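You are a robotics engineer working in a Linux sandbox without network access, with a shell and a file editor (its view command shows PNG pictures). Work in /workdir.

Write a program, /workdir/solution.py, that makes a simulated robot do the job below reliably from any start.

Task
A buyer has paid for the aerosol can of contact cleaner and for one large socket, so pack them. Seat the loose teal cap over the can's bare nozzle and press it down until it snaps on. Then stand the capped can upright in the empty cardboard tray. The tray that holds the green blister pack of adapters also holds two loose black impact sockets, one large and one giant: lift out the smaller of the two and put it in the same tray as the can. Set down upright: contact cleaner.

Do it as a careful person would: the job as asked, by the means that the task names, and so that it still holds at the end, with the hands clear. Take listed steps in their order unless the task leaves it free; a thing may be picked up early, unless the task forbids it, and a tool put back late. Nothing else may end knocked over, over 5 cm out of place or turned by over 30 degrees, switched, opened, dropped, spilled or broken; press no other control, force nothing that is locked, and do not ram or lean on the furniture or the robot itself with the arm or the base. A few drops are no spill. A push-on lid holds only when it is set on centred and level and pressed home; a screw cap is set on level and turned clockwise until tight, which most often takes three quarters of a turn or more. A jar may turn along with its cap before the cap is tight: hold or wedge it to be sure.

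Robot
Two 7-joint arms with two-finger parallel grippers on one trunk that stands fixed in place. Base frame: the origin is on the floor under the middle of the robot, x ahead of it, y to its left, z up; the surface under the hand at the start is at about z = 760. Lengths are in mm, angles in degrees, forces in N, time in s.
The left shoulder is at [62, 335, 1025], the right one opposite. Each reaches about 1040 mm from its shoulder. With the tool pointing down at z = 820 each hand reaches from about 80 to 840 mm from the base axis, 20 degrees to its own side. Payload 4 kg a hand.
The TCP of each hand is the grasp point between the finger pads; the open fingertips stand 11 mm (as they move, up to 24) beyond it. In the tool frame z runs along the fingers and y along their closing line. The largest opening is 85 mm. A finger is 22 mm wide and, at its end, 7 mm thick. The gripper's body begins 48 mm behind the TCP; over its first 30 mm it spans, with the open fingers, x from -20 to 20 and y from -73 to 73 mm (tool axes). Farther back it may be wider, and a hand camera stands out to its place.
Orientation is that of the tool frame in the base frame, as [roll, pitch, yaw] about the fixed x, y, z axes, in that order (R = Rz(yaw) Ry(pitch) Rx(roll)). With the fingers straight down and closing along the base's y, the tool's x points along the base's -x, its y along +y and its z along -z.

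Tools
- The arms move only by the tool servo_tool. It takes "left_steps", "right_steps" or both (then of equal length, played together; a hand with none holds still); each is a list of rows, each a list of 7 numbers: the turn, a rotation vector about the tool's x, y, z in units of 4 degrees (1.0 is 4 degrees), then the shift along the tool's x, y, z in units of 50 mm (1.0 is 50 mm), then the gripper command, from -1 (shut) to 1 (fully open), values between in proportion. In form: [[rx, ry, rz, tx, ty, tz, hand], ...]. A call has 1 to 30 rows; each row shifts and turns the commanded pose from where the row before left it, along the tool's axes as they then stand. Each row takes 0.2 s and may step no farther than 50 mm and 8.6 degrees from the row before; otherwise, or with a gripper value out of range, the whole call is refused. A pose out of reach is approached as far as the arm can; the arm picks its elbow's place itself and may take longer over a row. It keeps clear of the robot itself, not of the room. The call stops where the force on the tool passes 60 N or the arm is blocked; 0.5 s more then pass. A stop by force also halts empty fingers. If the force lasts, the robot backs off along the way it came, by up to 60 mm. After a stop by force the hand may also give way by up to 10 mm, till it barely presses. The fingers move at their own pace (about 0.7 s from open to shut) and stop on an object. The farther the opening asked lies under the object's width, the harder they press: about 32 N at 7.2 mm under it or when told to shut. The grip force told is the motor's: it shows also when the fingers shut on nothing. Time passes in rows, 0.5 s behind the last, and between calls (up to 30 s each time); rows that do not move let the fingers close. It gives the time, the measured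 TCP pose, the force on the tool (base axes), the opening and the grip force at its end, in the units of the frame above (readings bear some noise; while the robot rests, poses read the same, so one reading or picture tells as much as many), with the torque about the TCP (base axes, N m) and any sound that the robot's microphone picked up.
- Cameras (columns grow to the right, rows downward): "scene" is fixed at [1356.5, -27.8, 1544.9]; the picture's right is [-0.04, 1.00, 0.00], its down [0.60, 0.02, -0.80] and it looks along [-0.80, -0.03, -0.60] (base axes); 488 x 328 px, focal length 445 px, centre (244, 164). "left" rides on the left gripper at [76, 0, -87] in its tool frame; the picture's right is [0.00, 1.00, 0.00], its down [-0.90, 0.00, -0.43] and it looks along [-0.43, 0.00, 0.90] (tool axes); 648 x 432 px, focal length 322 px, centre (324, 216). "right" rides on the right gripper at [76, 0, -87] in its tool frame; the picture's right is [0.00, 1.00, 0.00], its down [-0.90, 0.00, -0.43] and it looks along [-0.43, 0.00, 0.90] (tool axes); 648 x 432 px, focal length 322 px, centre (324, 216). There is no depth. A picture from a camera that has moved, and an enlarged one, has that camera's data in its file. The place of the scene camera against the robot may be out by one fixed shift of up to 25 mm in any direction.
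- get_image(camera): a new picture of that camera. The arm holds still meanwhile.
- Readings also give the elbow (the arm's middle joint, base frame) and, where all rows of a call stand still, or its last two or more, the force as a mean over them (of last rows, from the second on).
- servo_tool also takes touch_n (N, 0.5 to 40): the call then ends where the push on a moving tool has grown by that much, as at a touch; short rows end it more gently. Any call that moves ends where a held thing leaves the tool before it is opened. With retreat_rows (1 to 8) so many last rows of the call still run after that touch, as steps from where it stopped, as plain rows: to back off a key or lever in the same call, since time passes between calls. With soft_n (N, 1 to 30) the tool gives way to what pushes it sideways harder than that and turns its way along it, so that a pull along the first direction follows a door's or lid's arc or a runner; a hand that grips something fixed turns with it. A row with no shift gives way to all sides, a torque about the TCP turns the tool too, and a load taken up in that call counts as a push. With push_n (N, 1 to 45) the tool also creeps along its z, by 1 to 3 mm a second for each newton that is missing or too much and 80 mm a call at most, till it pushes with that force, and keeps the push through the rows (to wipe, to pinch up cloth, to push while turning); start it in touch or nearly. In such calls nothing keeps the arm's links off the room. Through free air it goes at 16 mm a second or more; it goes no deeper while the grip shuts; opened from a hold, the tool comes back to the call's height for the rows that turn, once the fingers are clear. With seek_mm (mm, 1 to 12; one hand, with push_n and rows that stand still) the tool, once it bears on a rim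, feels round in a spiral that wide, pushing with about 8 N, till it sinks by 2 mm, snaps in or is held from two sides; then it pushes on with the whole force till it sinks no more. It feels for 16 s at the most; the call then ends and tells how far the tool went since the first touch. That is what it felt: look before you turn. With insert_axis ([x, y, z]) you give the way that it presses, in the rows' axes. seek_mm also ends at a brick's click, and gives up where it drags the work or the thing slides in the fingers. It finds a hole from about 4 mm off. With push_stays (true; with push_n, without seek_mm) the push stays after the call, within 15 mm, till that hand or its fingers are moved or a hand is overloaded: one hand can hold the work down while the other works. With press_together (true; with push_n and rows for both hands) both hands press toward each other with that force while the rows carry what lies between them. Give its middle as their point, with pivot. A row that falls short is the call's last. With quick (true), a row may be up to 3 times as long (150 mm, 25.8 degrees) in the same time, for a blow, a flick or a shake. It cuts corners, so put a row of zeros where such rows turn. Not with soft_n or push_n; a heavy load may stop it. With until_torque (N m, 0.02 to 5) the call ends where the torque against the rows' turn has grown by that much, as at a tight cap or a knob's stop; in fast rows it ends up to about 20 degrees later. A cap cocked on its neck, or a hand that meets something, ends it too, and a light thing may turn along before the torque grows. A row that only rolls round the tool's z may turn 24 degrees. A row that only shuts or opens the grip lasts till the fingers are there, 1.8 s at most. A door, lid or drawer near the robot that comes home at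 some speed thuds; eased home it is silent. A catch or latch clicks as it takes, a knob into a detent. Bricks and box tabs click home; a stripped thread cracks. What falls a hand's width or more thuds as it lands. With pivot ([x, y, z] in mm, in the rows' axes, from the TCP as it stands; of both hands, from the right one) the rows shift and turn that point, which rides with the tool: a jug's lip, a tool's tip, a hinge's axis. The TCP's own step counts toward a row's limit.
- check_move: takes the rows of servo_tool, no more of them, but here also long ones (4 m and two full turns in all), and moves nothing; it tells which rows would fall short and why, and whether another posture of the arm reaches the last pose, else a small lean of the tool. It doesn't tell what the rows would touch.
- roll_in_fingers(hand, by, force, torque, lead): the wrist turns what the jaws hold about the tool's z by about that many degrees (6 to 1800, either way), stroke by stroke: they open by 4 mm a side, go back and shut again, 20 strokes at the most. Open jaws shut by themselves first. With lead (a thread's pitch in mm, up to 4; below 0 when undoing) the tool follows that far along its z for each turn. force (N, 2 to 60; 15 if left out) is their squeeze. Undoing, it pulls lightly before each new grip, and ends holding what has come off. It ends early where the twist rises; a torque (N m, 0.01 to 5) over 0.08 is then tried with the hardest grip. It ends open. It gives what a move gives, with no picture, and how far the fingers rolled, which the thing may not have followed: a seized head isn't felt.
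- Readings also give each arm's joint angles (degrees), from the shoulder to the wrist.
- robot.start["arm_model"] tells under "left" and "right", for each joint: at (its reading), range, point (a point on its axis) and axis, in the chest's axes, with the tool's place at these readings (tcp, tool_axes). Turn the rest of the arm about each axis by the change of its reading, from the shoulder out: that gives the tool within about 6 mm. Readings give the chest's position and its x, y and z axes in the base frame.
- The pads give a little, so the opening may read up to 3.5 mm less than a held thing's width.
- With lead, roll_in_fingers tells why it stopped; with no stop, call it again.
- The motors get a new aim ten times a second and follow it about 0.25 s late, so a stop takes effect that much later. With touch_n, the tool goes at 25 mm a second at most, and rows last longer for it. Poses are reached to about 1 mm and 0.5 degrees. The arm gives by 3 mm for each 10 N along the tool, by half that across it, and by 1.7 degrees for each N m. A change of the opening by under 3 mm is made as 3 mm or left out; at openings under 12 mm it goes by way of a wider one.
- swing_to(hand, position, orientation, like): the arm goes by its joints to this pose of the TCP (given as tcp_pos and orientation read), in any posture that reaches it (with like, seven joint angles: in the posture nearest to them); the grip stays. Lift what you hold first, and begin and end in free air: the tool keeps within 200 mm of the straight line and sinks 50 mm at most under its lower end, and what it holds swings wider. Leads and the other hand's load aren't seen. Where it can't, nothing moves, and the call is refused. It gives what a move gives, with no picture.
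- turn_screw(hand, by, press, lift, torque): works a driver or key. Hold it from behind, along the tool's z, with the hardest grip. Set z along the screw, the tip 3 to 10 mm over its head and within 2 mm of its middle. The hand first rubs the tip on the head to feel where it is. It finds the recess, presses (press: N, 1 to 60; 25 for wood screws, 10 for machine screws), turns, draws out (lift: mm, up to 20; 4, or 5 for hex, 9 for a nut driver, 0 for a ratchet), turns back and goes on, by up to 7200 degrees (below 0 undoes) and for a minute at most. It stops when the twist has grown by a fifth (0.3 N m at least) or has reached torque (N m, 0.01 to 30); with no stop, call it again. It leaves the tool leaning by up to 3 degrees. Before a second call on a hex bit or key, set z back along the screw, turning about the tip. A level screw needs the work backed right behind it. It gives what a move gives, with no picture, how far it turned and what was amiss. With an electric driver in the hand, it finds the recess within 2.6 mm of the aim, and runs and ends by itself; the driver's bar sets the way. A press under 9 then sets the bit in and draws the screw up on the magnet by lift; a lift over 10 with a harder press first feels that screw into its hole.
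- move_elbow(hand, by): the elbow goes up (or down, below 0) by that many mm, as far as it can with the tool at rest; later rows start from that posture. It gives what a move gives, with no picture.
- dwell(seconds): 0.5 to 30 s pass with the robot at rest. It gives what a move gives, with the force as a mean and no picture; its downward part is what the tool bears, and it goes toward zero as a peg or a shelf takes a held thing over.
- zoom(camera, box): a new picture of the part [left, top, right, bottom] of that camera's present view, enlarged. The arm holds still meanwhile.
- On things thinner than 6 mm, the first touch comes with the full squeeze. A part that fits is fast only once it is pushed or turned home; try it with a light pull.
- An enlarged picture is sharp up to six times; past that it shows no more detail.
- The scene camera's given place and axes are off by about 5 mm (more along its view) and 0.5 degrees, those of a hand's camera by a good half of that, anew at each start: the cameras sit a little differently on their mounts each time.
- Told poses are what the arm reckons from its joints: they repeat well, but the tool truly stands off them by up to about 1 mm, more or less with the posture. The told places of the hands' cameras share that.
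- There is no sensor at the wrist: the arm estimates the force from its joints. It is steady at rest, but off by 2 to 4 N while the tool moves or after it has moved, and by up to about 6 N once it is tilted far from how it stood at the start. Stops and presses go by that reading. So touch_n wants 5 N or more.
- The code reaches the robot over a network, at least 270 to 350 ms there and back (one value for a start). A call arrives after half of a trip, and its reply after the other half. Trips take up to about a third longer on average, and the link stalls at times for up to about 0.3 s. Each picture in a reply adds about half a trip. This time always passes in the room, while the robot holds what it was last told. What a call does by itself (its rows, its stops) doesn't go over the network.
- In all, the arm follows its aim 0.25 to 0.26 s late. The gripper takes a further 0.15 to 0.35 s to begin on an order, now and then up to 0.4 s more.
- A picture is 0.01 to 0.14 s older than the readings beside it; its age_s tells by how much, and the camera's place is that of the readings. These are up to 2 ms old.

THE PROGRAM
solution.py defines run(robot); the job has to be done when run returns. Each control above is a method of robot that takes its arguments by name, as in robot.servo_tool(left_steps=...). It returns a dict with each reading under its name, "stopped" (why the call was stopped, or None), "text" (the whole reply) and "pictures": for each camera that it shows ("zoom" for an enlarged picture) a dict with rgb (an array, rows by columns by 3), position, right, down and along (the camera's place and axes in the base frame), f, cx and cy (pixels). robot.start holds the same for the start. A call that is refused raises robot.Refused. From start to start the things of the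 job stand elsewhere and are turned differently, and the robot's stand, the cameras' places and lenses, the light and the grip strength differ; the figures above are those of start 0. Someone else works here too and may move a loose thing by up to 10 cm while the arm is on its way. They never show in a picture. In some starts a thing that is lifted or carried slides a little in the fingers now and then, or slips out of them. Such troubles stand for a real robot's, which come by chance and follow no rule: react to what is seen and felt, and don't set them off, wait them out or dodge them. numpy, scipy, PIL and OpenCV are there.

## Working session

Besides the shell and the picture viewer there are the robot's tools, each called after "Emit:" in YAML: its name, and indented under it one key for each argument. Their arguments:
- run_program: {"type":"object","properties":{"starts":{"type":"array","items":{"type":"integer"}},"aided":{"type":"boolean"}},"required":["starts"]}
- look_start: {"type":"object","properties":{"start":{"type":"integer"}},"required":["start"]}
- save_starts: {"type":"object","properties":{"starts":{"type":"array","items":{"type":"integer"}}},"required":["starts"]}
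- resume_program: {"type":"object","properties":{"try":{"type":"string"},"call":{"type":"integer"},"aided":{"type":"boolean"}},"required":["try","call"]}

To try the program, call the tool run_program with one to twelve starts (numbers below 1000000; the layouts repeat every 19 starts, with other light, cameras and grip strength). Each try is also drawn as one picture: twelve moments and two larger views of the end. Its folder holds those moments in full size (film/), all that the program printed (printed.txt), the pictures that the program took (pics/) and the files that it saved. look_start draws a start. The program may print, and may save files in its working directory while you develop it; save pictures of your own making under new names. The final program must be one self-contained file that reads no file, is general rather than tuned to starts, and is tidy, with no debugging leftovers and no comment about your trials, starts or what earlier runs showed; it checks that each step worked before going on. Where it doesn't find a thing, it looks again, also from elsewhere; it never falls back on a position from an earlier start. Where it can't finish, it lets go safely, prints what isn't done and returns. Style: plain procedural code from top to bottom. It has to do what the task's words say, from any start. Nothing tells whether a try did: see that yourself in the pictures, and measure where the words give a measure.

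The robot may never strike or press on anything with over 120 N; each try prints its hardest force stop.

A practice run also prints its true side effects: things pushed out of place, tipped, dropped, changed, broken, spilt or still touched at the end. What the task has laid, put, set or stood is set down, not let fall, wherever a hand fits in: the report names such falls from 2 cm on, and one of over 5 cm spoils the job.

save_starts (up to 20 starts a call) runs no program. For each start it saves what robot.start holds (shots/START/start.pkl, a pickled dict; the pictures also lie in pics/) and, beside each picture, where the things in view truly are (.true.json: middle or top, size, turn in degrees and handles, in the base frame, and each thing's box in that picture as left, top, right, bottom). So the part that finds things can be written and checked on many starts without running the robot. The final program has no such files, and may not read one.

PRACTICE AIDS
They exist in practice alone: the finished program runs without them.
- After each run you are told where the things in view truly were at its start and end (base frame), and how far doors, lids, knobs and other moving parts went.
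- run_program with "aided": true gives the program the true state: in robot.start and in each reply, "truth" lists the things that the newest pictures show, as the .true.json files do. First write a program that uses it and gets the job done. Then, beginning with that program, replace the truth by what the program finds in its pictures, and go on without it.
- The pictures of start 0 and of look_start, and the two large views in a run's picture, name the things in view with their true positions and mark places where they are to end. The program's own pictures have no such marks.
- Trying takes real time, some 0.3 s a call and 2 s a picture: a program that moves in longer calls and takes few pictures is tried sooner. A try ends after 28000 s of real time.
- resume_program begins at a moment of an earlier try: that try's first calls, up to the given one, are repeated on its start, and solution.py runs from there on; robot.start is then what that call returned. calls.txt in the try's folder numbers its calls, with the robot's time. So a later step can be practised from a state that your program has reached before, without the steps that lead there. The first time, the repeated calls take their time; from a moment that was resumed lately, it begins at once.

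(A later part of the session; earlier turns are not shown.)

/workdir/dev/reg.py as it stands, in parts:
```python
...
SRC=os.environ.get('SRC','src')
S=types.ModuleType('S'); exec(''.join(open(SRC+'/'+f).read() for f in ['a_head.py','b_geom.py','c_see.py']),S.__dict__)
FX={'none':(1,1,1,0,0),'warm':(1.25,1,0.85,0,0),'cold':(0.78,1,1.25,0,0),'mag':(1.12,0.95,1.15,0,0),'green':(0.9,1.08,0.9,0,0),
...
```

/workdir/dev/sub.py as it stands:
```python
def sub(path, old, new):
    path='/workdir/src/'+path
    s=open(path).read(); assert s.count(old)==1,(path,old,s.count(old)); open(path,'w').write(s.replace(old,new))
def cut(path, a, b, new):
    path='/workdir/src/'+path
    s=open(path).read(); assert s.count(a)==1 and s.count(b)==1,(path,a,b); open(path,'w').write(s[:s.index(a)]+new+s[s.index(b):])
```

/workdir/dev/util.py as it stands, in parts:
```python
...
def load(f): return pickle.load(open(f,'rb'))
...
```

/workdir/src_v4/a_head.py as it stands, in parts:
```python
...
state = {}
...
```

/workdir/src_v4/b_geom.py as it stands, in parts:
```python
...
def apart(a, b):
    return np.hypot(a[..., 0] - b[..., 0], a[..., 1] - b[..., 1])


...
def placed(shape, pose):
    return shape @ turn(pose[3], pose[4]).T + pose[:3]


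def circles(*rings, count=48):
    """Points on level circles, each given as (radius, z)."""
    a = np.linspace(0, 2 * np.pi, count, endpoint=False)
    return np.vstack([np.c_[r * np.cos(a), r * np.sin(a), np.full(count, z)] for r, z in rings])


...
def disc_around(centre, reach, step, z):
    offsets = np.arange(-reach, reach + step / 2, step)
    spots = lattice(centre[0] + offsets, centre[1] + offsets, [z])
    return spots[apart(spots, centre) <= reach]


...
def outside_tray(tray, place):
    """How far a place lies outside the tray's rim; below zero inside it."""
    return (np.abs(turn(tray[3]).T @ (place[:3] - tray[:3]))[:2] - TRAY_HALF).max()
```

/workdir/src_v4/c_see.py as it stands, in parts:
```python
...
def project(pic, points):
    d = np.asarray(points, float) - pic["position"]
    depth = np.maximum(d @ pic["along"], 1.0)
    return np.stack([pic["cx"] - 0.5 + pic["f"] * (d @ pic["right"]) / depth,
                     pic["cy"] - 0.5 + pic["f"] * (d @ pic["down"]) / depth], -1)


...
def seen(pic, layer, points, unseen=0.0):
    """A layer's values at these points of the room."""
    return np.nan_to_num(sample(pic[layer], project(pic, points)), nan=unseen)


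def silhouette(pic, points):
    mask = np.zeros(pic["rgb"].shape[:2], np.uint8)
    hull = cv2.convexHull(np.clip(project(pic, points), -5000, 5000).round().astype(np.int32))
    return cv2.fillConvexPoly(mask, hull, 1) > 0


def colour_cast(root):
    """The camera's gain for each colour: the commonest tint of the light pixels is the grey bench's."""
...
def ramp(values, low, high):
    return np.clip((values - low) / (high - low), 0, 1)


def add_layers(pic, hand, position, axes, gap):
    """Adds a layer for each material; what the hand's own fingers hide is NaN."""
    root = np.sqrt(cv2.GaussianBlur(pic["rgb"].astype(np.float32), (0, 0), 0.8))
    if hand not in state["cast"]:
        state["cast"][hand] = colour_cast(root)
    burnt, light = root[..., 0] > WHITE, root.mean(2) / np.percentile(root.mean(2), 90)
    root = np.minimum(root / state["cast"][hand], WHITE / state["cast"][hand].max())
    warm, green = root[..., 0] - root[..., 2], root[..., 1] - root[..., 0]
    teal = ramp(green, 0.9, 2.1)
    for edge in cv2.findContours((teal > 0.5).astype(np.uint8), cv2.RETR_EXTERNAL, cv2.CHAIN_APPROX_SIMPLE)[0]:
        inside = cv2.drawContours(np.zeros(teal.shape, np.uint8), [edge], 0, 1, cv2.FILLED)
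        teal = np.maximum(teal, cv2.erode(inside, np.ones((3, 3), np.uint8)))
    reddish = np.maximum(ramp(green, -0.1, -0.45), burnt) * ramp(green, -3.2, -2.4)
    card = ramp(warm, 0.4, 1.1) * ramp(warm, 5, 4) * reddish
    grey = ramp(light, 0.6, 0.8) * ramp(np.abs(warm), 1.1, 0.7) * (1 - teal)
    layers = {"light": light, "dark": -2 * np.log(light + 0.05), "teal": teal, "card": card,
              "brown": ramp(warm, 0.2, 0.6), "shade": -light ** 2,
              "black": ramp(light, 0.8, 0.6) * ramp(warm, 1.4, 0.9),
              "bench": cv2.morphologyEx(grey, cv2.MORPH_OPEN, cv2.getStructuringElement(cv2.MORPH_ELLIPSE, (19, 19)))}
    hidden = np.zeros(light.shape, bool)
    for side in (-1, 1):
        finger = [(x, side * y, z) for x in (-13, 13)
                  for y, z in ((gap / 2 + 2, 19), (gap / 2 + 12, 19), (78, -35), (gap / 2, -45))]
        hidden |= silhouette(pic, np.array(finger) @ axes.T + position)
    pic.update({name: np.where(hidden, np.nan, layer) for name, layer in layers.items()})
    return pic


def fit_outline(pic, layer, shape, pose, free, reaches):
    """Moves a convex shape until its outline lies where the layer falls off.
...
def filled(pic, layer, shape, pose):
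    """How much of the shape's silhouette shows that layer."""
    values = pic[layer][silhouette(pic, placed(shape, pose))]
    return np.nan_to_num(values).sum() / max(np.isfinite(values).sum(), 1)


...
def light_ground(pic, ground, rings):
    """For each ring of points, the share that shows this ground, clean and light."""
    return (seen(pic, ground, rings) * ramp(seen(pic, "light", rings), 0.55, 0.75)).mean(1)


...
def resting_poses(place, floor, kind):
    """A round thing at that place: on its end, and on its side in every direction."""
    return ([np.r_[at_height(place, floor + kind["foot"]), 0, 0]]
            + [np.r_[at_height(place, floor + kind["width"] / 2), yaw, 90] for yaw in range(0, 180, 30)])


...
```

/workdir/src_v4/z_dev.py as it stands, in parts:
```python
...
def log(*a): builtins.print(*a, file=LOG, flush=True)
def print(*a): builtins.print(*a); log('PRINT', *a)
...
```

View /tmp/a.png

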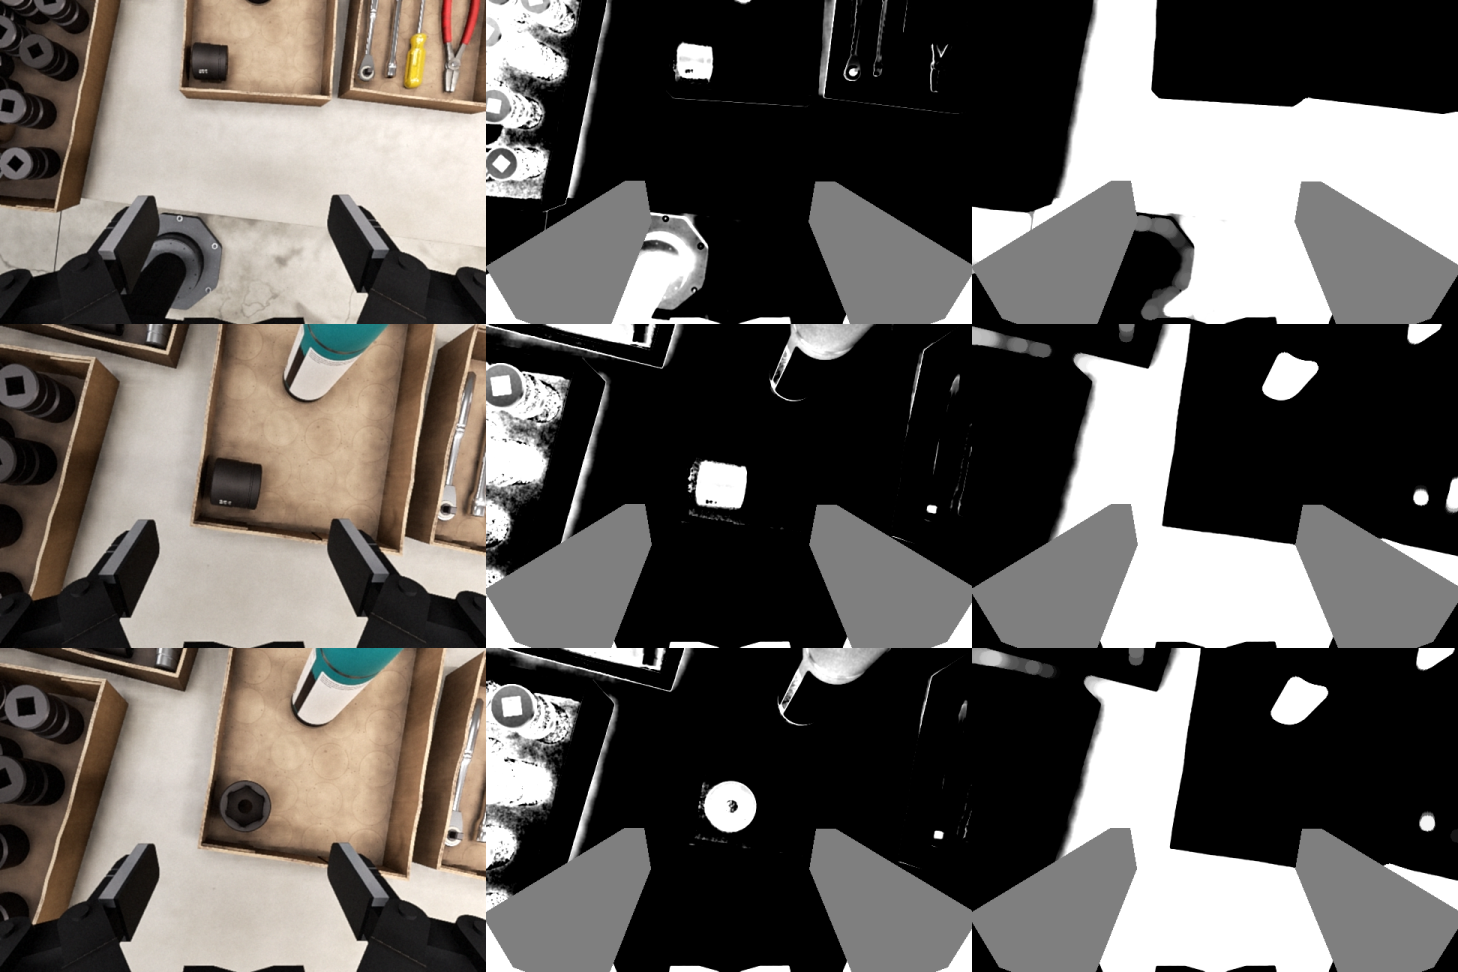

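```bash
cd /workdir && cat > dev/t30.py <<'E'
"""slides of held things: change of the thing's height against the TCP within one hold"""
import glob,re,collections,numpy as np
out=collections.defaultdict(list)
for d in sorted(glob.glob('runs/0[123]*_start*')):
    try: t=open(d+'/log.txt').read()
    except: continue
    if 'FORCED' in t: continue
    T={}; hold={}; L=t.splitlines()
    for i,l in enumerate(L):
        m=re.match(r'\s+truth (\w+) \[(.*?)\]',l)
        if m: T[m[1]]=np.array(m[2].split(),float); continue
        m=re.match(r'\s+t([\d.]+) ([lr]) \[(.*?)\] \[(.*?)\].* gap ([\d.]+) ([\d.]+)',l)
        if not m: continue
        fresh={}
        for k in L[i+1:i+5]:
            n=re.match(r'\s+truth (\w+) \[(.*?)\]',k)
            if not n: break
            fresh[n[1]]=np.array(n[2].split(),float)
        h=m[2]; p=np.array(eval(m[3])); gap=float(m[5]); f=float(m[6]); tilt=eval(m[4])[1]
        held=f>8 and 50<gap<69
        if held and h not in hold:
            kind='can' if tilt>60 else 'sock' if gap<60.6 and 'sock' in T and np.linalg.norm(T['sock']-p)<40 else 'lid'
            if kind in T: hold[h]=[kind,p[2]-T[kind][2],0,f,gap]
        elif held and hold[h][0] in fresh:
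            hold[h][2]=max(hold[h][2],p[2]-fresh[hold[h][0]][2]-hold[h][1])
        elif not held and h in hold:
            k=hold.pop(h); out[k[0],h].append((99 if gap<70 else k[2],k[3],k[4],d[5:]))
for k,v in out.items():
    s=np.array([x[0] for x in v]); f=np.array([x[1] for x in v])
    print(k,len(v),'slides>3:',sorted(int(x) for x in s[(s>3)&(s<99)]),'out',(s==99).sum(),'force out/all',np.round(f[s==99].mean(),1) if (s==99).any() else '-',f.mean().round(1))
E
python dev/t30.py; grep -c find_fallen_socket runs/*/log.txt | grep -v ':0' | tr '\n' ' '
```

```text
('lid', 'r') 83 slides>3: [3, 3, 4, 5, 5, 5, 5, 10] out 4 force out/all 10.3 12.0
('can', 'r') 82 slides>3: [3, 4, 4, 4, 5, 6, 7, 7, 9, 10, 10, 10, 11, 33, 39, 40, 40, 44, 48, 49, 57, 62, 62, 65, 66, 67, 68, 69, 69, 69, 70] out 2 force out/all 25.8 32.2
('sock', 'l') 67 slides>3: [3, 3, 3, 3, 4, 6, 7, 8, 8, 9, 12] out 12 force out/all 33.5 32.5
('sock', 'r') 91 slides>3: [3, 3, 3, 4, 4, 5, 5, 7, 24] out 20 force out/all 33.3 33.3
runs/015_start1/log.txt:2 runs/015_start12/log.txt:1 runs/015_start13/log.txt:18 runs/015_start14/log.txt:1 runs/015_start15/log.txt:92 runs/015_start4/log.txt:1 runs/016_start15/log.txt:1 runs/016_start17/log.txt:1 runs/016_start20/log.txt:1 runs/016_start27/log.txt:1 runs/019_start16/log.txt:42 runs/019_start22/log.txt:3 runs/019_start28/log.txt:20 runs/019_start33/log.txt:123 runs/020_start16/log.txt:6 runs/021_start19/log.txt:1 runs/021_start21/log.txt:2 runs/021_start23/log.txt:1 runs/021_start25/log.txt:1 runs/021_start29/log.txt:1 runs/021_start31/log.txt:1 runs/021_start32/log.txt:1 runs/021_start34/log.txt:1 runs/022_start35/log.txt:72 runs/022_start36/log.txt:28 runs/022_start37/log.txt:37 runs/023_start25/log.txt:28 runs/023_start35/log.txt:84 runs/023_start36/log.txt:41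 runs/023_start37/log.txt:11 runs/024_start35/log.txt:24 runs/024_start37/log.txt:11 runs/026_start46/log.txt:1 runs/026_start47/log.txt:1 runs/026_start48/log.txt:1 runs/026_start49/log.txt:1 runs/026_start50/log.txt:1 runs/026_start51/log.txt:25 runs/026_start52/log.txt:1 runs/029_start501/log.txt:1 runs/029_start521/log.txt:1 runs/029_start523/log.txt:1 runs/029_start524/log.txt:1 runs/029_start534/log.txt:85 runs/030_start45/log.txt:2 runs/030_start508/log.txt:1 runs/030_start512/log.txt:2 runs/031_start534/log.txt:1 runs/031_start537/log.txt:1 runs/032_start504/log.txt:1 runs/032_start514/log.txt:1 runs/032_start515/log.txt:1 runs/032_start517/log.txt:1 runs/032_start526/log.txt:1 runs/032_start528/log.txt:1 runs/032_start531/log.txt:7 runs/032_start533/log.txt:17 runs/033_start516/log.txt:1 runs/033_start520/log.txt:1 runs/035_start1002/log.txt:1 runs/035_start1005/log.txt:1 runs/035_start1006/log.txt:1 runs/036_start1010/log.txt:1 runs/036_start1012/log.txt:1 runs/036_start1013/log.txt:1 runs/036_start1014/log.txt:1 runs/036_start1015/log.txt:1 runs/036_start1016/log.txt:125 runs/036_start1017/log.txt:1 runs/036_start1018/log.txt:1 
```

```bash
cd /workdir && cat dev/f4.py dev/f5.py | head -70; cat > dev/t31.py <<'E'
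"""collects the pictures that show a fallen socket, with truth"""
import glob,pickle,os,re,numpy as np
out=[]
for d in sorted(glob.glob('runs/0[123]*_start*')):
    if not os.path.exists(d+'/log.txt'): continue
    last=None
    for f in sorted(glob.glob(d+'/p[0-9]*.pkl')):
        p=pickle.load(open(f,'rb')); s=p['T'].get('sock')
        if s is None or not s.get('tilt') or s['tilt']<60: continue
        key=(tuple(s['c']),p['cam'],tuple(np.round(np.array(p['pic']['position'])/25)))
        if key in [o[1] for o in out if o[0].startswith(d)]: continue
        out.append((f,key,s['tilt']))
pickle.dump([o[0] for o in out],open('dev/fallen.pkl','wb'))
import collections
print(len(out),collections.Counter((o[0].split('/')[1],tuple(int(v) for v in o[1][0]),o[2]) for o in out))
print(p['T']['sock'],p['T'].get('tray'))
E
python dev/t31.py | sed -e "s/_start/:/g" | cut -c1-3500
```

```text
# lets the cap go just over its seat, so that the fingertip press is needed
def press_cap_home(above_tcp):
    seated = TABLE + SEAT_HEIGHT + CAP_HEIGHT / 2 - above_tcp
    h = [4, 14, 30][int(abs(state['robot'].start['left_tcp_pos'][0]) * 10) % 3]
    log('FORCED release', h)
    move("right", at_height(tcp("right"), seated + h), step=5)
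    release("right")
# pretends once per hand that the socket is hemmed in
_free = free_if_hemmed_in; _once = set()
def free_if_hemmed_in(hand, socket, pic, ground):
    if hand not in _once:
        _once.add(hand); state["blocked"] += [(socket, 0), (socket, 90)]; log('FORCED hemmed', hand)
    _free(hand, socket, pic, ground)
420 Counter({('029:534', (807, -334, 794), 92): 18, ('036:1016', (691, -202, 792), 180): 18, ('019:33', (484, -56, 793), 94): 17, ('015:15', (-1744, -2360, 30), 92): 14, ('023:35', (548, -601, 790), 92): 13, ('036:1016', (690, -201, 794), 92): 9, ('011:13', (484, -172, 790), 92): 8, ('019:28', (739, -235, 792), 180): 7, ('026:51', (488, -626, 789), 90): 6, ('026:51', (478, -623, 789), 90): 6, ('010:1', (490, -386, 790), 92): 5, ('015:13', (377, -151, 788), 180): 5, ('022:35', (601, -76, 790), 92): 5, ('022:37', (592, -167, 790), 92): 5, ('022:37', (543, -170, 788), 180): 5, ('022:37', (585, -286, 788), 180): 5, ('023:25', (638, 232, 793), 92): 5, ('023:35', (598, -74, 790), 92): 5, ('023:36', (590, -178, 789), 90): 5, ('023:36', (516, -251, 788), 180): 5, ('023:36', (516, -175, 788), 180): 5, ('023:37', (592, -171, 789), 90): 5, ('024:35', (735, 357, 793), 90): 5, ('024:35', (600, -76, 789), 90): 5, ('024:35', (520, -279, 789), 90): 5, ('024:35', (544, -629, 790), 92): 5, ('024:37', (592, -171, 789), 90): 5, ('026:51', (645, -39, 789), 90): 5, ('032:531', (578, -180, 790), 92): 5, ('032:533', (653, -161, 788), 180): 5, ('032:533', (649, -314, 794), 92): 5, ('010:13', (484, -172, 790), 92): 4, ('012:13', (694, -206, 794), 92): 4, ('015:13', (476, -259, 790), 92): 4, ('015:13', (510, -490, 790), 92): 4, ('022:35', (545, -510, 790), 92): 4, ('022:36', (649, 233, 793), 92): 4, ('022:36', (650, 231, 793), 90): 4, ('022:37', (551, -361, 790), 92): 4, ('022:37',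 (551, -331, 790), 92): 4, ('022:37', (572, -311, 788), 180): 4, ('022:37', (574, -367, 789), 90): 4, ('022:37', (576, -310, 788), 180): 4, ('022:37', (576, -365, 789), 90): 4, ('022:37', (581, -283, 788), 180): 4, ('022:37', (584, -344, 789), 90): 4, ('023:25', (641, 229, 793), 90): 4, ('023:35', (548, -483, 790), 92): 4, ('023:35', (544, -542, 788), 180): 4, ('023:36', (639, 237, 793), 92): 4, ('023:36', (518, -308, 789), 90): 4, ('023:36', (513, -308, 788), 180): 4, ('023:36', (519, -366, 790), 92): 4, ('023:36', (520, -307, 788), 180): 4, ('023:36', (511, -366, 790), 92): 4, ('023:36', (512, -308, 788), 180): 4, ('023:36', (511, -367, 789), 90): 4, ('023:36', (508, -308, 788), 180): 4, ('023:37', (585, -248, 789), 90): 4, ('024:35', (548, -511, 789), 90): 4, ('024:35', (549, -569, 788), 180): 4, ('024:35', (520, -631, 789), 90): 4, ('024:37', (692, 243, 793), 92): 4, ('024:37', (582, -271, 789), 90): 4, ('026:51', (490, -510, 789), 90): 4, ('026:51', (490, -567, 788), 180): 4, ('026:51', (479, -610, 789), 90): 4, ('026:51', (469, -620, 789), 90): 4, ('032:531', (575, -320, 789), 90): 4, ('032:533', (458, -646, 790), 92): 4, ('015:13', (481, -318, 788), 180): 3, ('015:13', (494, -434, 788), 180): 3, ('019:28', (521, -331, 788), 180): 3, ('019:28', (506, -254, 788), 180): 3, ('019:28', (516, -312, 790), 92): 3, ('022:35', (655, 354, 793), 92): 3, ('022:37', (745, 262, 793), 90): 3, ('022:37', (732, 251, 793), 92): 3, ('023:25', (649, 244, 793), 92): 3, ('023:25', (650, 242, 793), 92): 3, ('023:25', (646, 237, 793), 92): 3, ('023:35', (736, 362, 793), 94): 3, ('023:37', (696, 245, 793), 92): 3, ('023:37', (694, 248, 793), 92): 3, ('011:13', (484, -171, 790), 91): 1})
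{'name': 'large impact socket', 'centre': [770.0, -220.0, 792.0], 'size': [60.0, 60.0, 56.0], 'yaw': 84.0, 'tilt': 0, 'foot_top_z': [764.0, 820.0], 'c': array([ 770., -220.,  792.])} {'name': 'sold tray', 'centre': [850.0, -260.0, 787.0], 'size': [250.0, 330.0, 55.0], 'yaw': -90.0, 'tilt': 0, 'foot_top_z': [760.0, 815.0], 'c': array([ 850., -260.,  787.])}
```

```bash
cd /workdir && python - <<'E'
s=open('dev/t32.py').read()
s=s.replace("""    S.state['cast']={h:p['cast']*np.sqrt(reg.FX[name][:3])/np.sqrt(reg.FX[name][:3]).mean()}
""","""    first=pickle.load(open(sorted(glob.glob(os.path.dirname(f)+'/p[0-9]*_%s.pkl'%h))[0],'rb'))['pic']['rgb']
    S.state['cast']={h:S.colour_cast(np.sqrt(S.cv2.GaussianBlur(reg.fx(first,name,np.random.default_rng(0)).astype(np.float32),(0,0),0.8)))}
""")
open('dev/t32.py','w').write(s)
E
export OMP_NUM_THREADS=1 OPENBLAS_NUM_THREADS=1; time python dev/t32.py none v
```

```text
== none {'ok': 307, 'unseen': 51, 'wrong': 31, 'missed': 27, 'class': 4}
('bench', 'far') {'ok': 150, 'unseen': 36, 'wrong': 24, 'missed': 5, 'class': 3} err 2.0 010:13:062w 015:15:038w 015:15:040w 015:15:043w 019:33:060w 019:33:070m 019:33:074m 019:33:075w 019:33:088w 019:33:114m 022:35:055w 022:37:058w 022:37:084c 022:37:094c 023:35:065w 023:36:060w 023:36:076c 023:36:081w 023:36:101w 02
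('bench', 'near') {'ok': 17, 'unseen': 1, 'missed': 2} err 1.6 023:36:057m 032:533:065m
('bench', 'over') {'ok': 64} err 1.5 
('source', 'far') {'ok': 15, 'wrong': 1} err 0.9 023:25:060w
('source', 'near') {'missed': 10, 'ok': 12} err 1.3 022:35:046m 022:36:054m 022:36:057m 023:25:053m 023:25:059m 023:25:062m 023:25:065m 023:25:070m 023:25:073m 023:36:046m
('source', 'over') {'ok': 17, 'wrong': 2} err 1.2 024:35:045w 024:35:046w
('tray', 'far') {'ok': 23, 'wrong': 1, 'unseen': 14, 'missed': 9, 'class': 1} err 3.9 012:13:003w 036:1016:053m 036:1016:058m 036:1016:061m 036:1016:081m 036:1016:089c 036:1016:090m 036:1016:111m 036:1016:115m 036:1016:120m 036:1016:127m
('tray', 'near') {'ok': 3} err 1.3 
('tray', 'over') {'ok': 6, 'wrong': 3, 'missed': 1} err 1.6 036:1016:055w 036:1016:056w 036:1016:059w 036:1016:085m
real	2m45.483s
user	5m6.509s
sys	0m16.588s
```

```bash
cd /workdir && export OMP_NUM_THREADS=1 OPENBLAS_NUM_THREADS=1; cat > dev/t33.py <<'E'
import sys; sys.path.insert(0,'dev')
from t32 import *
import cv2
res=[r for r in pickle.load(open('/tmp/res.pkl','rb')) if r[2] in sys.argv[1].split(',') and r[1] in sys.argv[2].split(',')]
tiles=[]
for r in res[:48]:
    pic,T,h=load(r[4]); c=T['sock']['c']; im=pic['rgb'][...,::-1].copy()
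    if r[5] is not None:
        hull=cv2.convexHull(S.project(pic,S.placed(S.SOCKET_SHAPE,r[5])).astype(np.int32)); cv2.polylines(im,[hull],True,(0,0,255),1)
    u=S.project(pic,c); cv2.circle(im,tuple(int(v) for v in np.clip(u,-999,999)),2,(0,255,0),-1)
    mid=S.project(pic,r[5][:3]) if r[5] is not None and r[3]>40 else u
    t=cv2.getRectSubPix(im,(150,150),tuple(float(v) for v in mid))
    cv2.putText(t,r[4][5:].replace('_start',':').replace('/p',':')[:-9]+' %s%d'%(r[2][0],r[3]),(2,12),0,.4,(0,255,255),1); tiles.append(t)
while len(tiles)%8: tiles.append(tiles[0]*0)
cv2.imwrite('/tmp/a.png',np.vstack([np.hstack(tiles[i:i+8]) for i in range(0,len(tiles),8)]))
E
rm /tmp/a.png; python dev/t33.py wrong,class,missed far,over && ls /tmp/a.png
```

```text
/tmp/a.png
```

View /tmp/a.png

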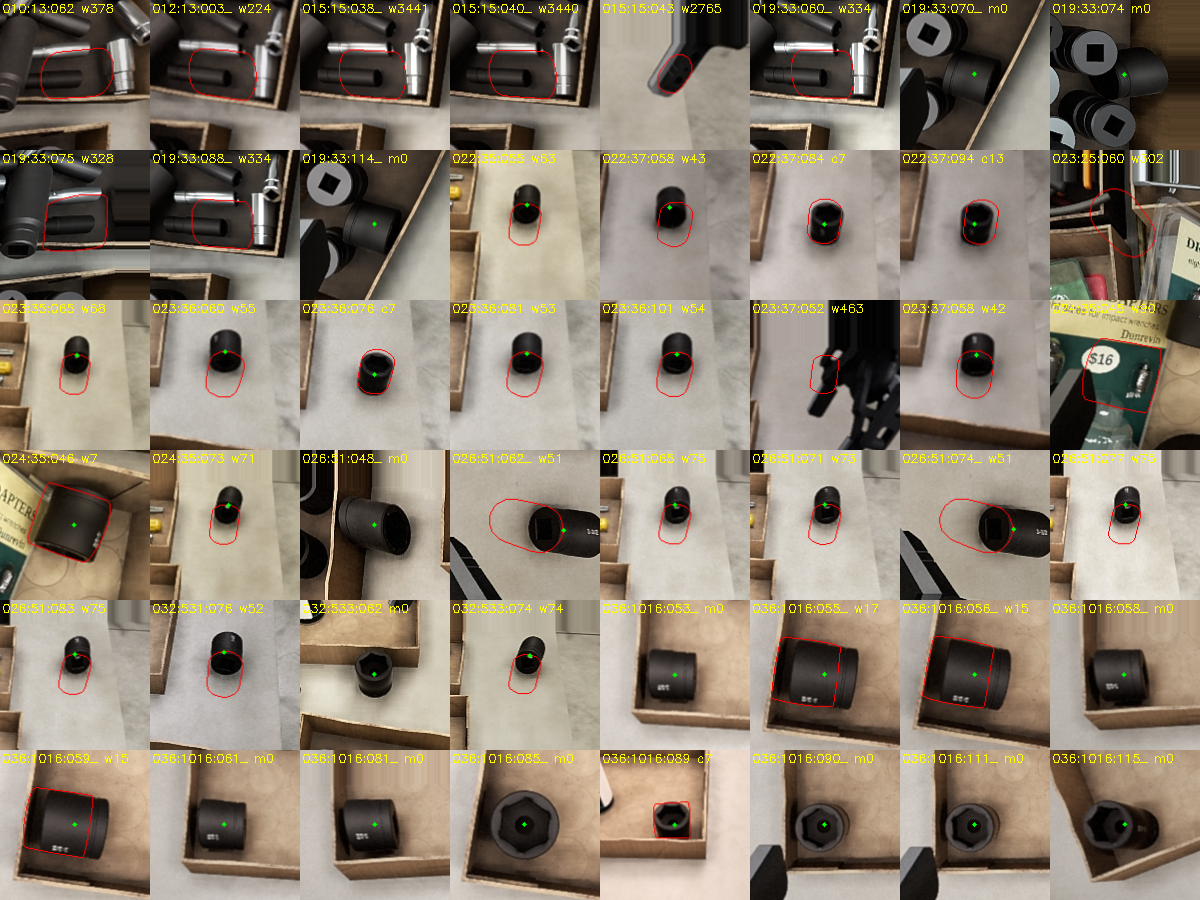

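```bash
cd /workdir && export OMP_NUM_THREADS=1 OPENBLAS_NUM_THREADS=1; cat > dev/t34.py <<'E'
"""all candidate fits for fallen sockets with their measures, for choosing the rule"""
import sys; sys.path.insert(0,'dev')
from t32 import *
def band(pic,pose):
    a,b=(S.silhouette(pic,S.placed(S.SOCKET_SHAPE*k,pose)) for k in (1.06,1.35))
    v=pic['black'][b&~a]; return np.nansum(v)/max(np.isfinite(v).sum(),1)
def cands(job):
    f,name=job
    pic,T,h=load(f,name)
    if 'tray' not in T or 'sock' not in T: return []
    s=T['sock']; c=s['c']; t=T['tray']; tray=np.r_[t['c'][:2],787,t['yaw']+90,0]; out=[]
    zones=[('source',c,110,'card')] if c[1]>150 and h=='left' and pic['along'][2]<-.8 else []
    if not zones: zones=[('bench',np.array([560,-330]),420,'bench'),('tray',tray,190,'card')]
    for zone,near,reach,ground in zones:
        floor=S.TABLE if ground=='bench' else S.TRAY_FLOOR
        spots=S.disc_around(near,reach,6,floor+30)
        body,around=spots[:,None]+S.circles((8,0),(22,0),count=8),spots[:,None]+S.circles((52,0),count=16)
        score=S.seen(pic,'black',body).mean(1)-S.seen(pic,'black',around,.5).mean(1)
        lg=S.light_ground(pic,ground,around); score[lg<0.1]=0
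        ins=np.array([S.outside_tray(tray,p)<0 for p in spots])
        if zone=='bench': score[ins]=0
        if zone=='tray': score[~ins]=0
        for _ in range(3):
            if score.max()<.45: break
            k=score.argmax(); place=spots[(S.apart(spots,spots[k])<50)&(score>score.max()-.2)].mean(0)
            fits=[]
            for layer in ('black','shade'):
                for g in S.resting_poses(place,floor,S.SOCKET):
                    pose,sup=S.fit_outline(pic,layer,S.SOCKET_SHAPE,g,[0,1,3] if g[4] else [0,1],(16,8,4,2,1))
                    fits.append((layer,pose,sup,S.filled(pic,'black',S.SOCKET_SHAPE,pose),band(pic,pose)))
            ring=S.light_ground(pic,ground,place[None,None]+S.circles((52,0),count=16))[0]
            out.append(dict(f=f,zone=zone,c=c,tilt=s['tilt'],place=place,score=score.max(),lg=ring,fits=fits,dist=np.linalg.norm(pic['position']-place),h=h))
            score[S.apart(spots,place)<45]=0
    return out
if __name__=='__main__':
    files=pickle.load(open('dev/fallen.pkl','rb'))
    rng=np.random.default_rng(1); more=sorted(glob.glob('runs/03[026]*/p0[3-5]*.pkl')); files+=[more[i] for i in rng.choice(len(more),150,replace=False)]
    with Pool(2) as p: res=sum(p.map(cands,[(f,'none') for f in files],4),[])
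    pickle.dump(res,open('/tmp/cands.pkl','wb')); print(len(res))
E
time python dev/t34.py
```

```text
1562
real	5m29.889s
user	10m44.814s
sys	0m8.125s
```

```bash
cd /workdir && cat > dev/t35.py <<'E'
import pickle,numpy as np,collections
R=pickle.load(open('/tmp/cands.pkl','rb'))
ap=lambda a,b:np.hypot(*(a[:2]-b[:2]))
pos=[r for r in R if ap(r['place'],r['c'])<45 and r['tilt']>60]; neg=[r for r in R if ap(r['place'],r['c'])>90]
print(len(pos),len(neg))
def pick(r,layers,w,wb):
    return max((f for f in r['fits'] if f[0] in layers),key=lambda f:w*f[2]+f[3]-wb*f[4])
for layers in (['shade'],['black'],['black','shade']):
  for w,wb in ((99,1),(1,1),(1,2),(.5,1),(.2,1)):
    c=collections.Counter(); E=[]
    for r in pos:
        f=pick(r,layers,w,wb); e=ap(f[1],r['c']); near=r['dist']<350
        cl=(f[1][4]==90)==(r['tilt']<130)
        c[('n' if near else 'f')+('bad' if e>(6 if near else 15) else 'ok' if cl else 'cls')]+=1
        if near and e<6:E.append(e)
    print(layers,w,wb,sorted(c.items()),'%.2f'%np.mean(E))
for nm,rs in (('pos',pos),('neg',neg)):
  for z in ('bench','tray','source'):
    X=np.array([[*pick(r,['black','shade'],1,1)[2:],r['lg'],r['score']] for r in rs if r['zone']==z])
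    if len(X): print(nm,z,len(X),'sup,fill,band,lg,score',[np.percentile(X[:,k],[0,3,50,97,100]).round(2).tolist() for k in range(5)])
E
python dev/t35.py
```

```text
397 1025
['shade'] 99 1 [('fbad', 8), ('fcls', 12), ('fok', 237), ('nbad', 2), ('nok', 138)] 1.47
['shade'] 1 1 [('fbad', 4), ('fcls', 13), ('fok', 240), ('nbad', 2), ('nok', 138)] 1.44
['shade'] 1 2 [('fbad', 4), ('fcls', 14), ('fok', 239), ('nbad', 2), ('nok', 138)] 1.47
['shade'] 0.5 1 [('fbad', 4), ('fcls', 15), ('fok', 238), ('nbad', 1), ('nok', 139)] 1.47
['shade'] 0.2 1 [('fbad', 4), ('fcls', 18), ('fok', 235), ('nbad', 1), ('ncls', 1), ('nok', 138)] 1.48
['black'] 99 1 [('fbad', 4), ('fcls', 16), ('fok', 237), ('nbad', 5), ('ncls', 2), ('nok', 133)] 2.28
['black'] 1 1 [('fbad', 3), ('fcls', 16), ('fok', 238), ('nbad', 5), ('ncls', 3), ('nok', 132)] 2.27
['black'] 1 2 [('fbad', 3), ('fcls', 17), ('fok', 237), ('nbad', 6), ('ncls', 2), ('nok', 132)] 2.24
['black'] 0.5 1 [('fbad', 3), ('fcls', 17), ('fok', 237), ('nbad', 5), ('ncls', 3), ('nok', 132)] 2.25
['black'] 0.2 1 [('fbad', 3), ('fcls', 27), ('fok', 227), ('nbad', 4), ('ncls', 10), ('nok', 126)] 2.12
['black', 'shade'] 99 1 [('fbad', 3), ('fcls', 11), ('fok', 243), ('nbad', 2), ('ncls', 1), ('nok', 137)] 1.81
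['black', 'shade'] 1 1 [('fbad', 3), ('fcls', 12), ('fok', 242), ('nbad', 4), ('ncls', 1), ('nok', 135)] 1.85
['black', 'shade'] 1 2 [('fbad', 3), ('fcls', 12), ('fok', 242), ('nbad', 5), ('ncls', 1), ('nok', 134)] 1.80
['black', 'shade'] 0.5 1 [('fbad', 3), ('fcls', 13), ('fok', 241), ('nbad', 5), ('ncls', 1), ('nok', 134)] 1.85
['black', 'shade'] 0.2 1 [('fbad', 3), ('fcls', 20), ('fok', 234), ('nbad', 3), ('ncls', 7), ('nok', 130)] 1.80
pos bench 286 sup,fill,band,lg,score [[0.22, 0.56, 1.0, 1.0, 1.0], [0.8, 0.86, 0.92, 0.99, 1.0], [0.0, 0.0, 0.02, 0.26, 0.33], [0.19, 0.46, 0.98, 1.0, 1.0], [0.46, 0.71, 1.0, 1.0, 1.0]]
pos tray 54 sup,fill,band,lg,score [[0.38, 0.4, 0.75, 1.0, 1.0], [0.59, 0.62, 0.76, 0.97, 0.97], [0.0, 0.0, 0.0, 0.13, 0.22], [0.23, 0.24, 0.67, 1.0, 1.0], [0.48, 0.5, 0.99, 1.0, 1.0]]
pos source 57 sup,fill,band,lg,score [[0.48, 0.52, 0.75, 0.99, 1.0], [0.66, 0.7, 0.93, 0.97, 0.97], [0.02, 0.02, 0.27, 0.63, 0.65], [0.38, 0.4, 0.61, 0.75, 0.77], [0.53, 0.57, 0.77, 0.98, 0.99]]
neg bench 691 sup,fill,band,lg,score [[0.0, 0.26, 0.42, 0.6, 0.72], [0.18, 0.46, 0.83, 0.98, 1.0], [0.0, 0.08, 0.36, 0.58, 0.74], [0.06, 0.13, 0.34, 0.87, 0.95], [0.45, 0.47, 0.6, 0.76, 0.92]]
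neg tray 246 sup,fill,band,lg,score [[0.14, 0.22, 0.51, 0.76, 0.81], [0.2, 0.28, 0.68, 0.94, 0.99], [0.0, 0.0, 0.18, 0.55, 0.67], [0.06, 0.09, 0.34, 0.81, 0.88], [0.45, 0.46, 0.62, 0.93, 0.95]]
neg source 88 sup,fill,band,lg,score [[0.22, 0.3, 0.42, 0.53, 0.57], [0.49, 0.52, 0.75, 0.95, 0.96], [0.1, 0.13, 0.23, 0.6, 0.64], [0.07, 0.11, 0.34, 0.45, 0.46], [0.45, 0.46, 0.61, 0.7, 0.73]]
```

```bash
cd /workdir && export OMP_NUM_THREADS=1 OPENBLAS_NUM_THREADS=1; python - <<'E'
import sys; sys.path.insert(0,'dev')
from sub import *
sub('c_see.py','"black": ramp(light, 0.8, 0.6) * ramp(warm, 1.4, 0.9),','"black": ramp(light, 0.8, 0.6) * ramp(warm, 1.4, 0.9) * (1 - teal),')
E
sed -i "s/for layer in ('black','shade'):/for layer in ('shade',):/" dev/t34.py; python dev/t34.py
cat > dev/t35.py <<'E'
import pickle,numpy as np,collections
R=pickle.load(open('/tmp/cands.pkl','rb'))
ap=lambda a,b:np.hypot(*(a[:2]-b[:2]))
pos=[r for r in R if ap(r['place'],r['c'])<45 and r['tilt']>60]; neg=[r for r in R if ap(r['place'],r['c'])>90]
print(len(pos),len(neg))
nm=lambda r:r['f'][5:].replace('_start',':').replace('/p',':')[:-9]+r['h'][0]
for r in R:
    f=max(r['fits'],key=lambda f:f[2]+f[3]-f[4]); r['best']=f
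for label,m in (('s+f-b',lambda f,r:f[2]+f[3]-f[4]),('s+f-b+lg/2',lambda f,r:f[2]+f[3]-f[4]+r['lg']/2),('s+f-b/2+lg/2',lambda f,r:f[2]+f[3]-f[4]/2+r['lg']/2),('s+f/2-b/2+lg/2',lambda f,r:f[2]+f[3]/2-f[4]/2+r['lg']/2)):
  print(label)
  for z in ('bench','tray','source'):
    P=np.array([m(r['best'],r) for r in pos if r['zone']==z]); N=np.array([m(r['best'],r) for r in neg if r['zone']==z])
    print('  ',z,'pos',np.percentile(P,[0,2,5,10,25]).round(2),'neg',len(N),np.percentile(N,[75,90,97,99,100]).round(2))
for z in ('bench','tray','source'):
  print(z,'low pos',[(nm(r),*np.round([*r['best'][2:],r['lg']],2).tolist()) for r in sorted((r for r in pos if r['zone']==z),key=lambda r:sum(r['best'][2:4])-r['best'][4])[:6]])
  print(z,'high neg',[(nm(r),r['place'][:2].astype(int).tolist(),*np.round([*r['best'][2:],r['lg']],2).tolist()) for r in sorted((r for r in neg if r['zone']==z),key=lambda r:-sum(r['best'][2:4])+r['best'][4])[:6]])
E
python dev/t35.py
```

```text
1343
397 839
s+f-b
   bench pos [0.4  1.1  1.4  1.54 1.79] neg 683 [0.94 1.07 1.16 1.21 1.29]
   tray pos [0.56 0.62 0.96 1.05 1.3 ] neg 111 [1.1  1.17 1.23 1.24 1.25]
   source pos [0.86 0.94 0.96 1.03 1.18] neg 45 [0.81 1.   1.04 1.05 1.06]
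s+f-b+lg/2
   bench pos [0.55 1.39 1.75 1.94 2.22] neg 683 [1.21 1.32 1.41 1.5  1.61]
   tray pos [0.79 0.85 1.15 1.26 1.58] neg 111 [1.48 1.56 1.64 1.64 1.66]
   source pos [1.08 1.13 1.14 1.22 1.47] neg 45 [0.96 1.05 1.12 1.13 1.13]
s+f-b/2+lg/2
   bench pos [0.7  1.47 1.76 2.02 2.25] neg 683 [1.35 1.46 1.53 1.6  1.77]
   tray pos [0.9  0.96 1.16 1.32 1.59] neg 111 [1.5  1.58 1.65 1.66 1.68]
   source pos [1.31 1.4  1.44 1.45 1.57] neg 45 [1.18 1.22 1.23 1.24 1.25]
s+f/2-b/2+lg/2
   bench pos [0.48 0.98 1.33 1.55 1.79] neg 683 [0.95 1.03 1.12 1.16 1.32]
   tray pos [0.67 0.72 0.86 0.97 1.21] neg 111 [1.25 1.33 1.42 1.42 1.44]
   source pos [0.84 0.93 0.97 0.98 1.14] neg 45 [0.76 0.79 0.84 0.85 0.85]
bench low pos [('023:35:047_r', 0.26, 0.44, 0.29, 0.31), ('019:33:077l', 0.21, 0.86, 0.3, 0.21), ('019:33:059l', 0.27, 0.94, 0.33, 0.19), ('019:33:109l', 0.28, 0.88, 0.27, 0.25), ('019:33:063l', 0.35, 0.87, 0.32, 0.19), ('011:13:010_r', 0.28, 0.97, 0.22, 0.44)]
bench high neg [('015:15:043l', [386, -651], 0.72, 0.91, 0.35, 0.59), ('015:15:043l', [415, -588], 0.65, 0.91, 0.31, 0.74), ('024:35:069_r', [204, -441], 0.46, 0.98, 0.21, 0.56), ('024:35:064_r', [204, -437], 0.46, 0.98, 0.21, 0.56), ('022:35:056_r', [205, -439], 0.45, 0.98, 0.21, 0.56), ('023:35:062_r', [204, -439], 0.47, 0.98, 0.23, 0.56)]
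tray low pos [('029:534:088l', 0.31, 0.47, 0.22, 0.46), ('029:534:047l', 0.36, 0.48, 0.23, 0.47), ('029:534:075_r', 0.32, 0.57, 0.0, 0.45), ('036:1016:111_r', 0.41, 0.71, 0.12, 0.52), ('036:1016:090_r', 0.48, 0.69, 0.14, 0.44), ('036:1016:115_r', 0.44, 0.62, 0.01, 0.25)]
tray high neg [('026:51:047l', [802, -239], 0.81, 0.49, 0.04, 0.81), ('026:51:059l', [801, -239], 0.79, 0.48, 0.04, 0.81), ('026:51:071l', [800, -240], 0.78, 0.49, 0.04, 0.81), ('026:51:065l', [801, -240], 0.79, 0.48, 0.04, 0.81), ('012:13:002l', [813, -243], 0.78, 0.48, 0.03, 0.75), ('026:51:083l', [801, -239], 0.79, 0.47, 0.04, 0.81)]
source low pos [('023:25:070l', 0.38, 0.95, 0.46, 0.43), ('024:37:056l', 0.62, 0.96, 0.65, 0.38), ('023:37:049l', 0.63, 0.95, 0.63, 0.36), ('023:37:046l', 0.62, 0.96, 0.63, 0.38), ('023:25:062l', 0.47, 0.94, 0.44, 0.41), ('023:25:059l', 0.53, 0.94, 0.45, 0.41)]
source high neg [('023:25:070l', [642, 135], 0.48, 0.78, 0.21, 0.15), ('023:25:059l', [639, 143], 0.45, 0.79, 0.2, 0.07), ('023:25:062l', [644, 142], 0.48, 0.77, 0.22, 0.1), ('023:36:043l', [638, 134], 0.48, 0.75, 0.19, 0.19), ('023:25:056l', [651, 141], 0.43, 0.79, 0.21, 0.1), ('023:37:046l', [694, 141], 0.44, 0.8, 0.25, 0.11)]
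```

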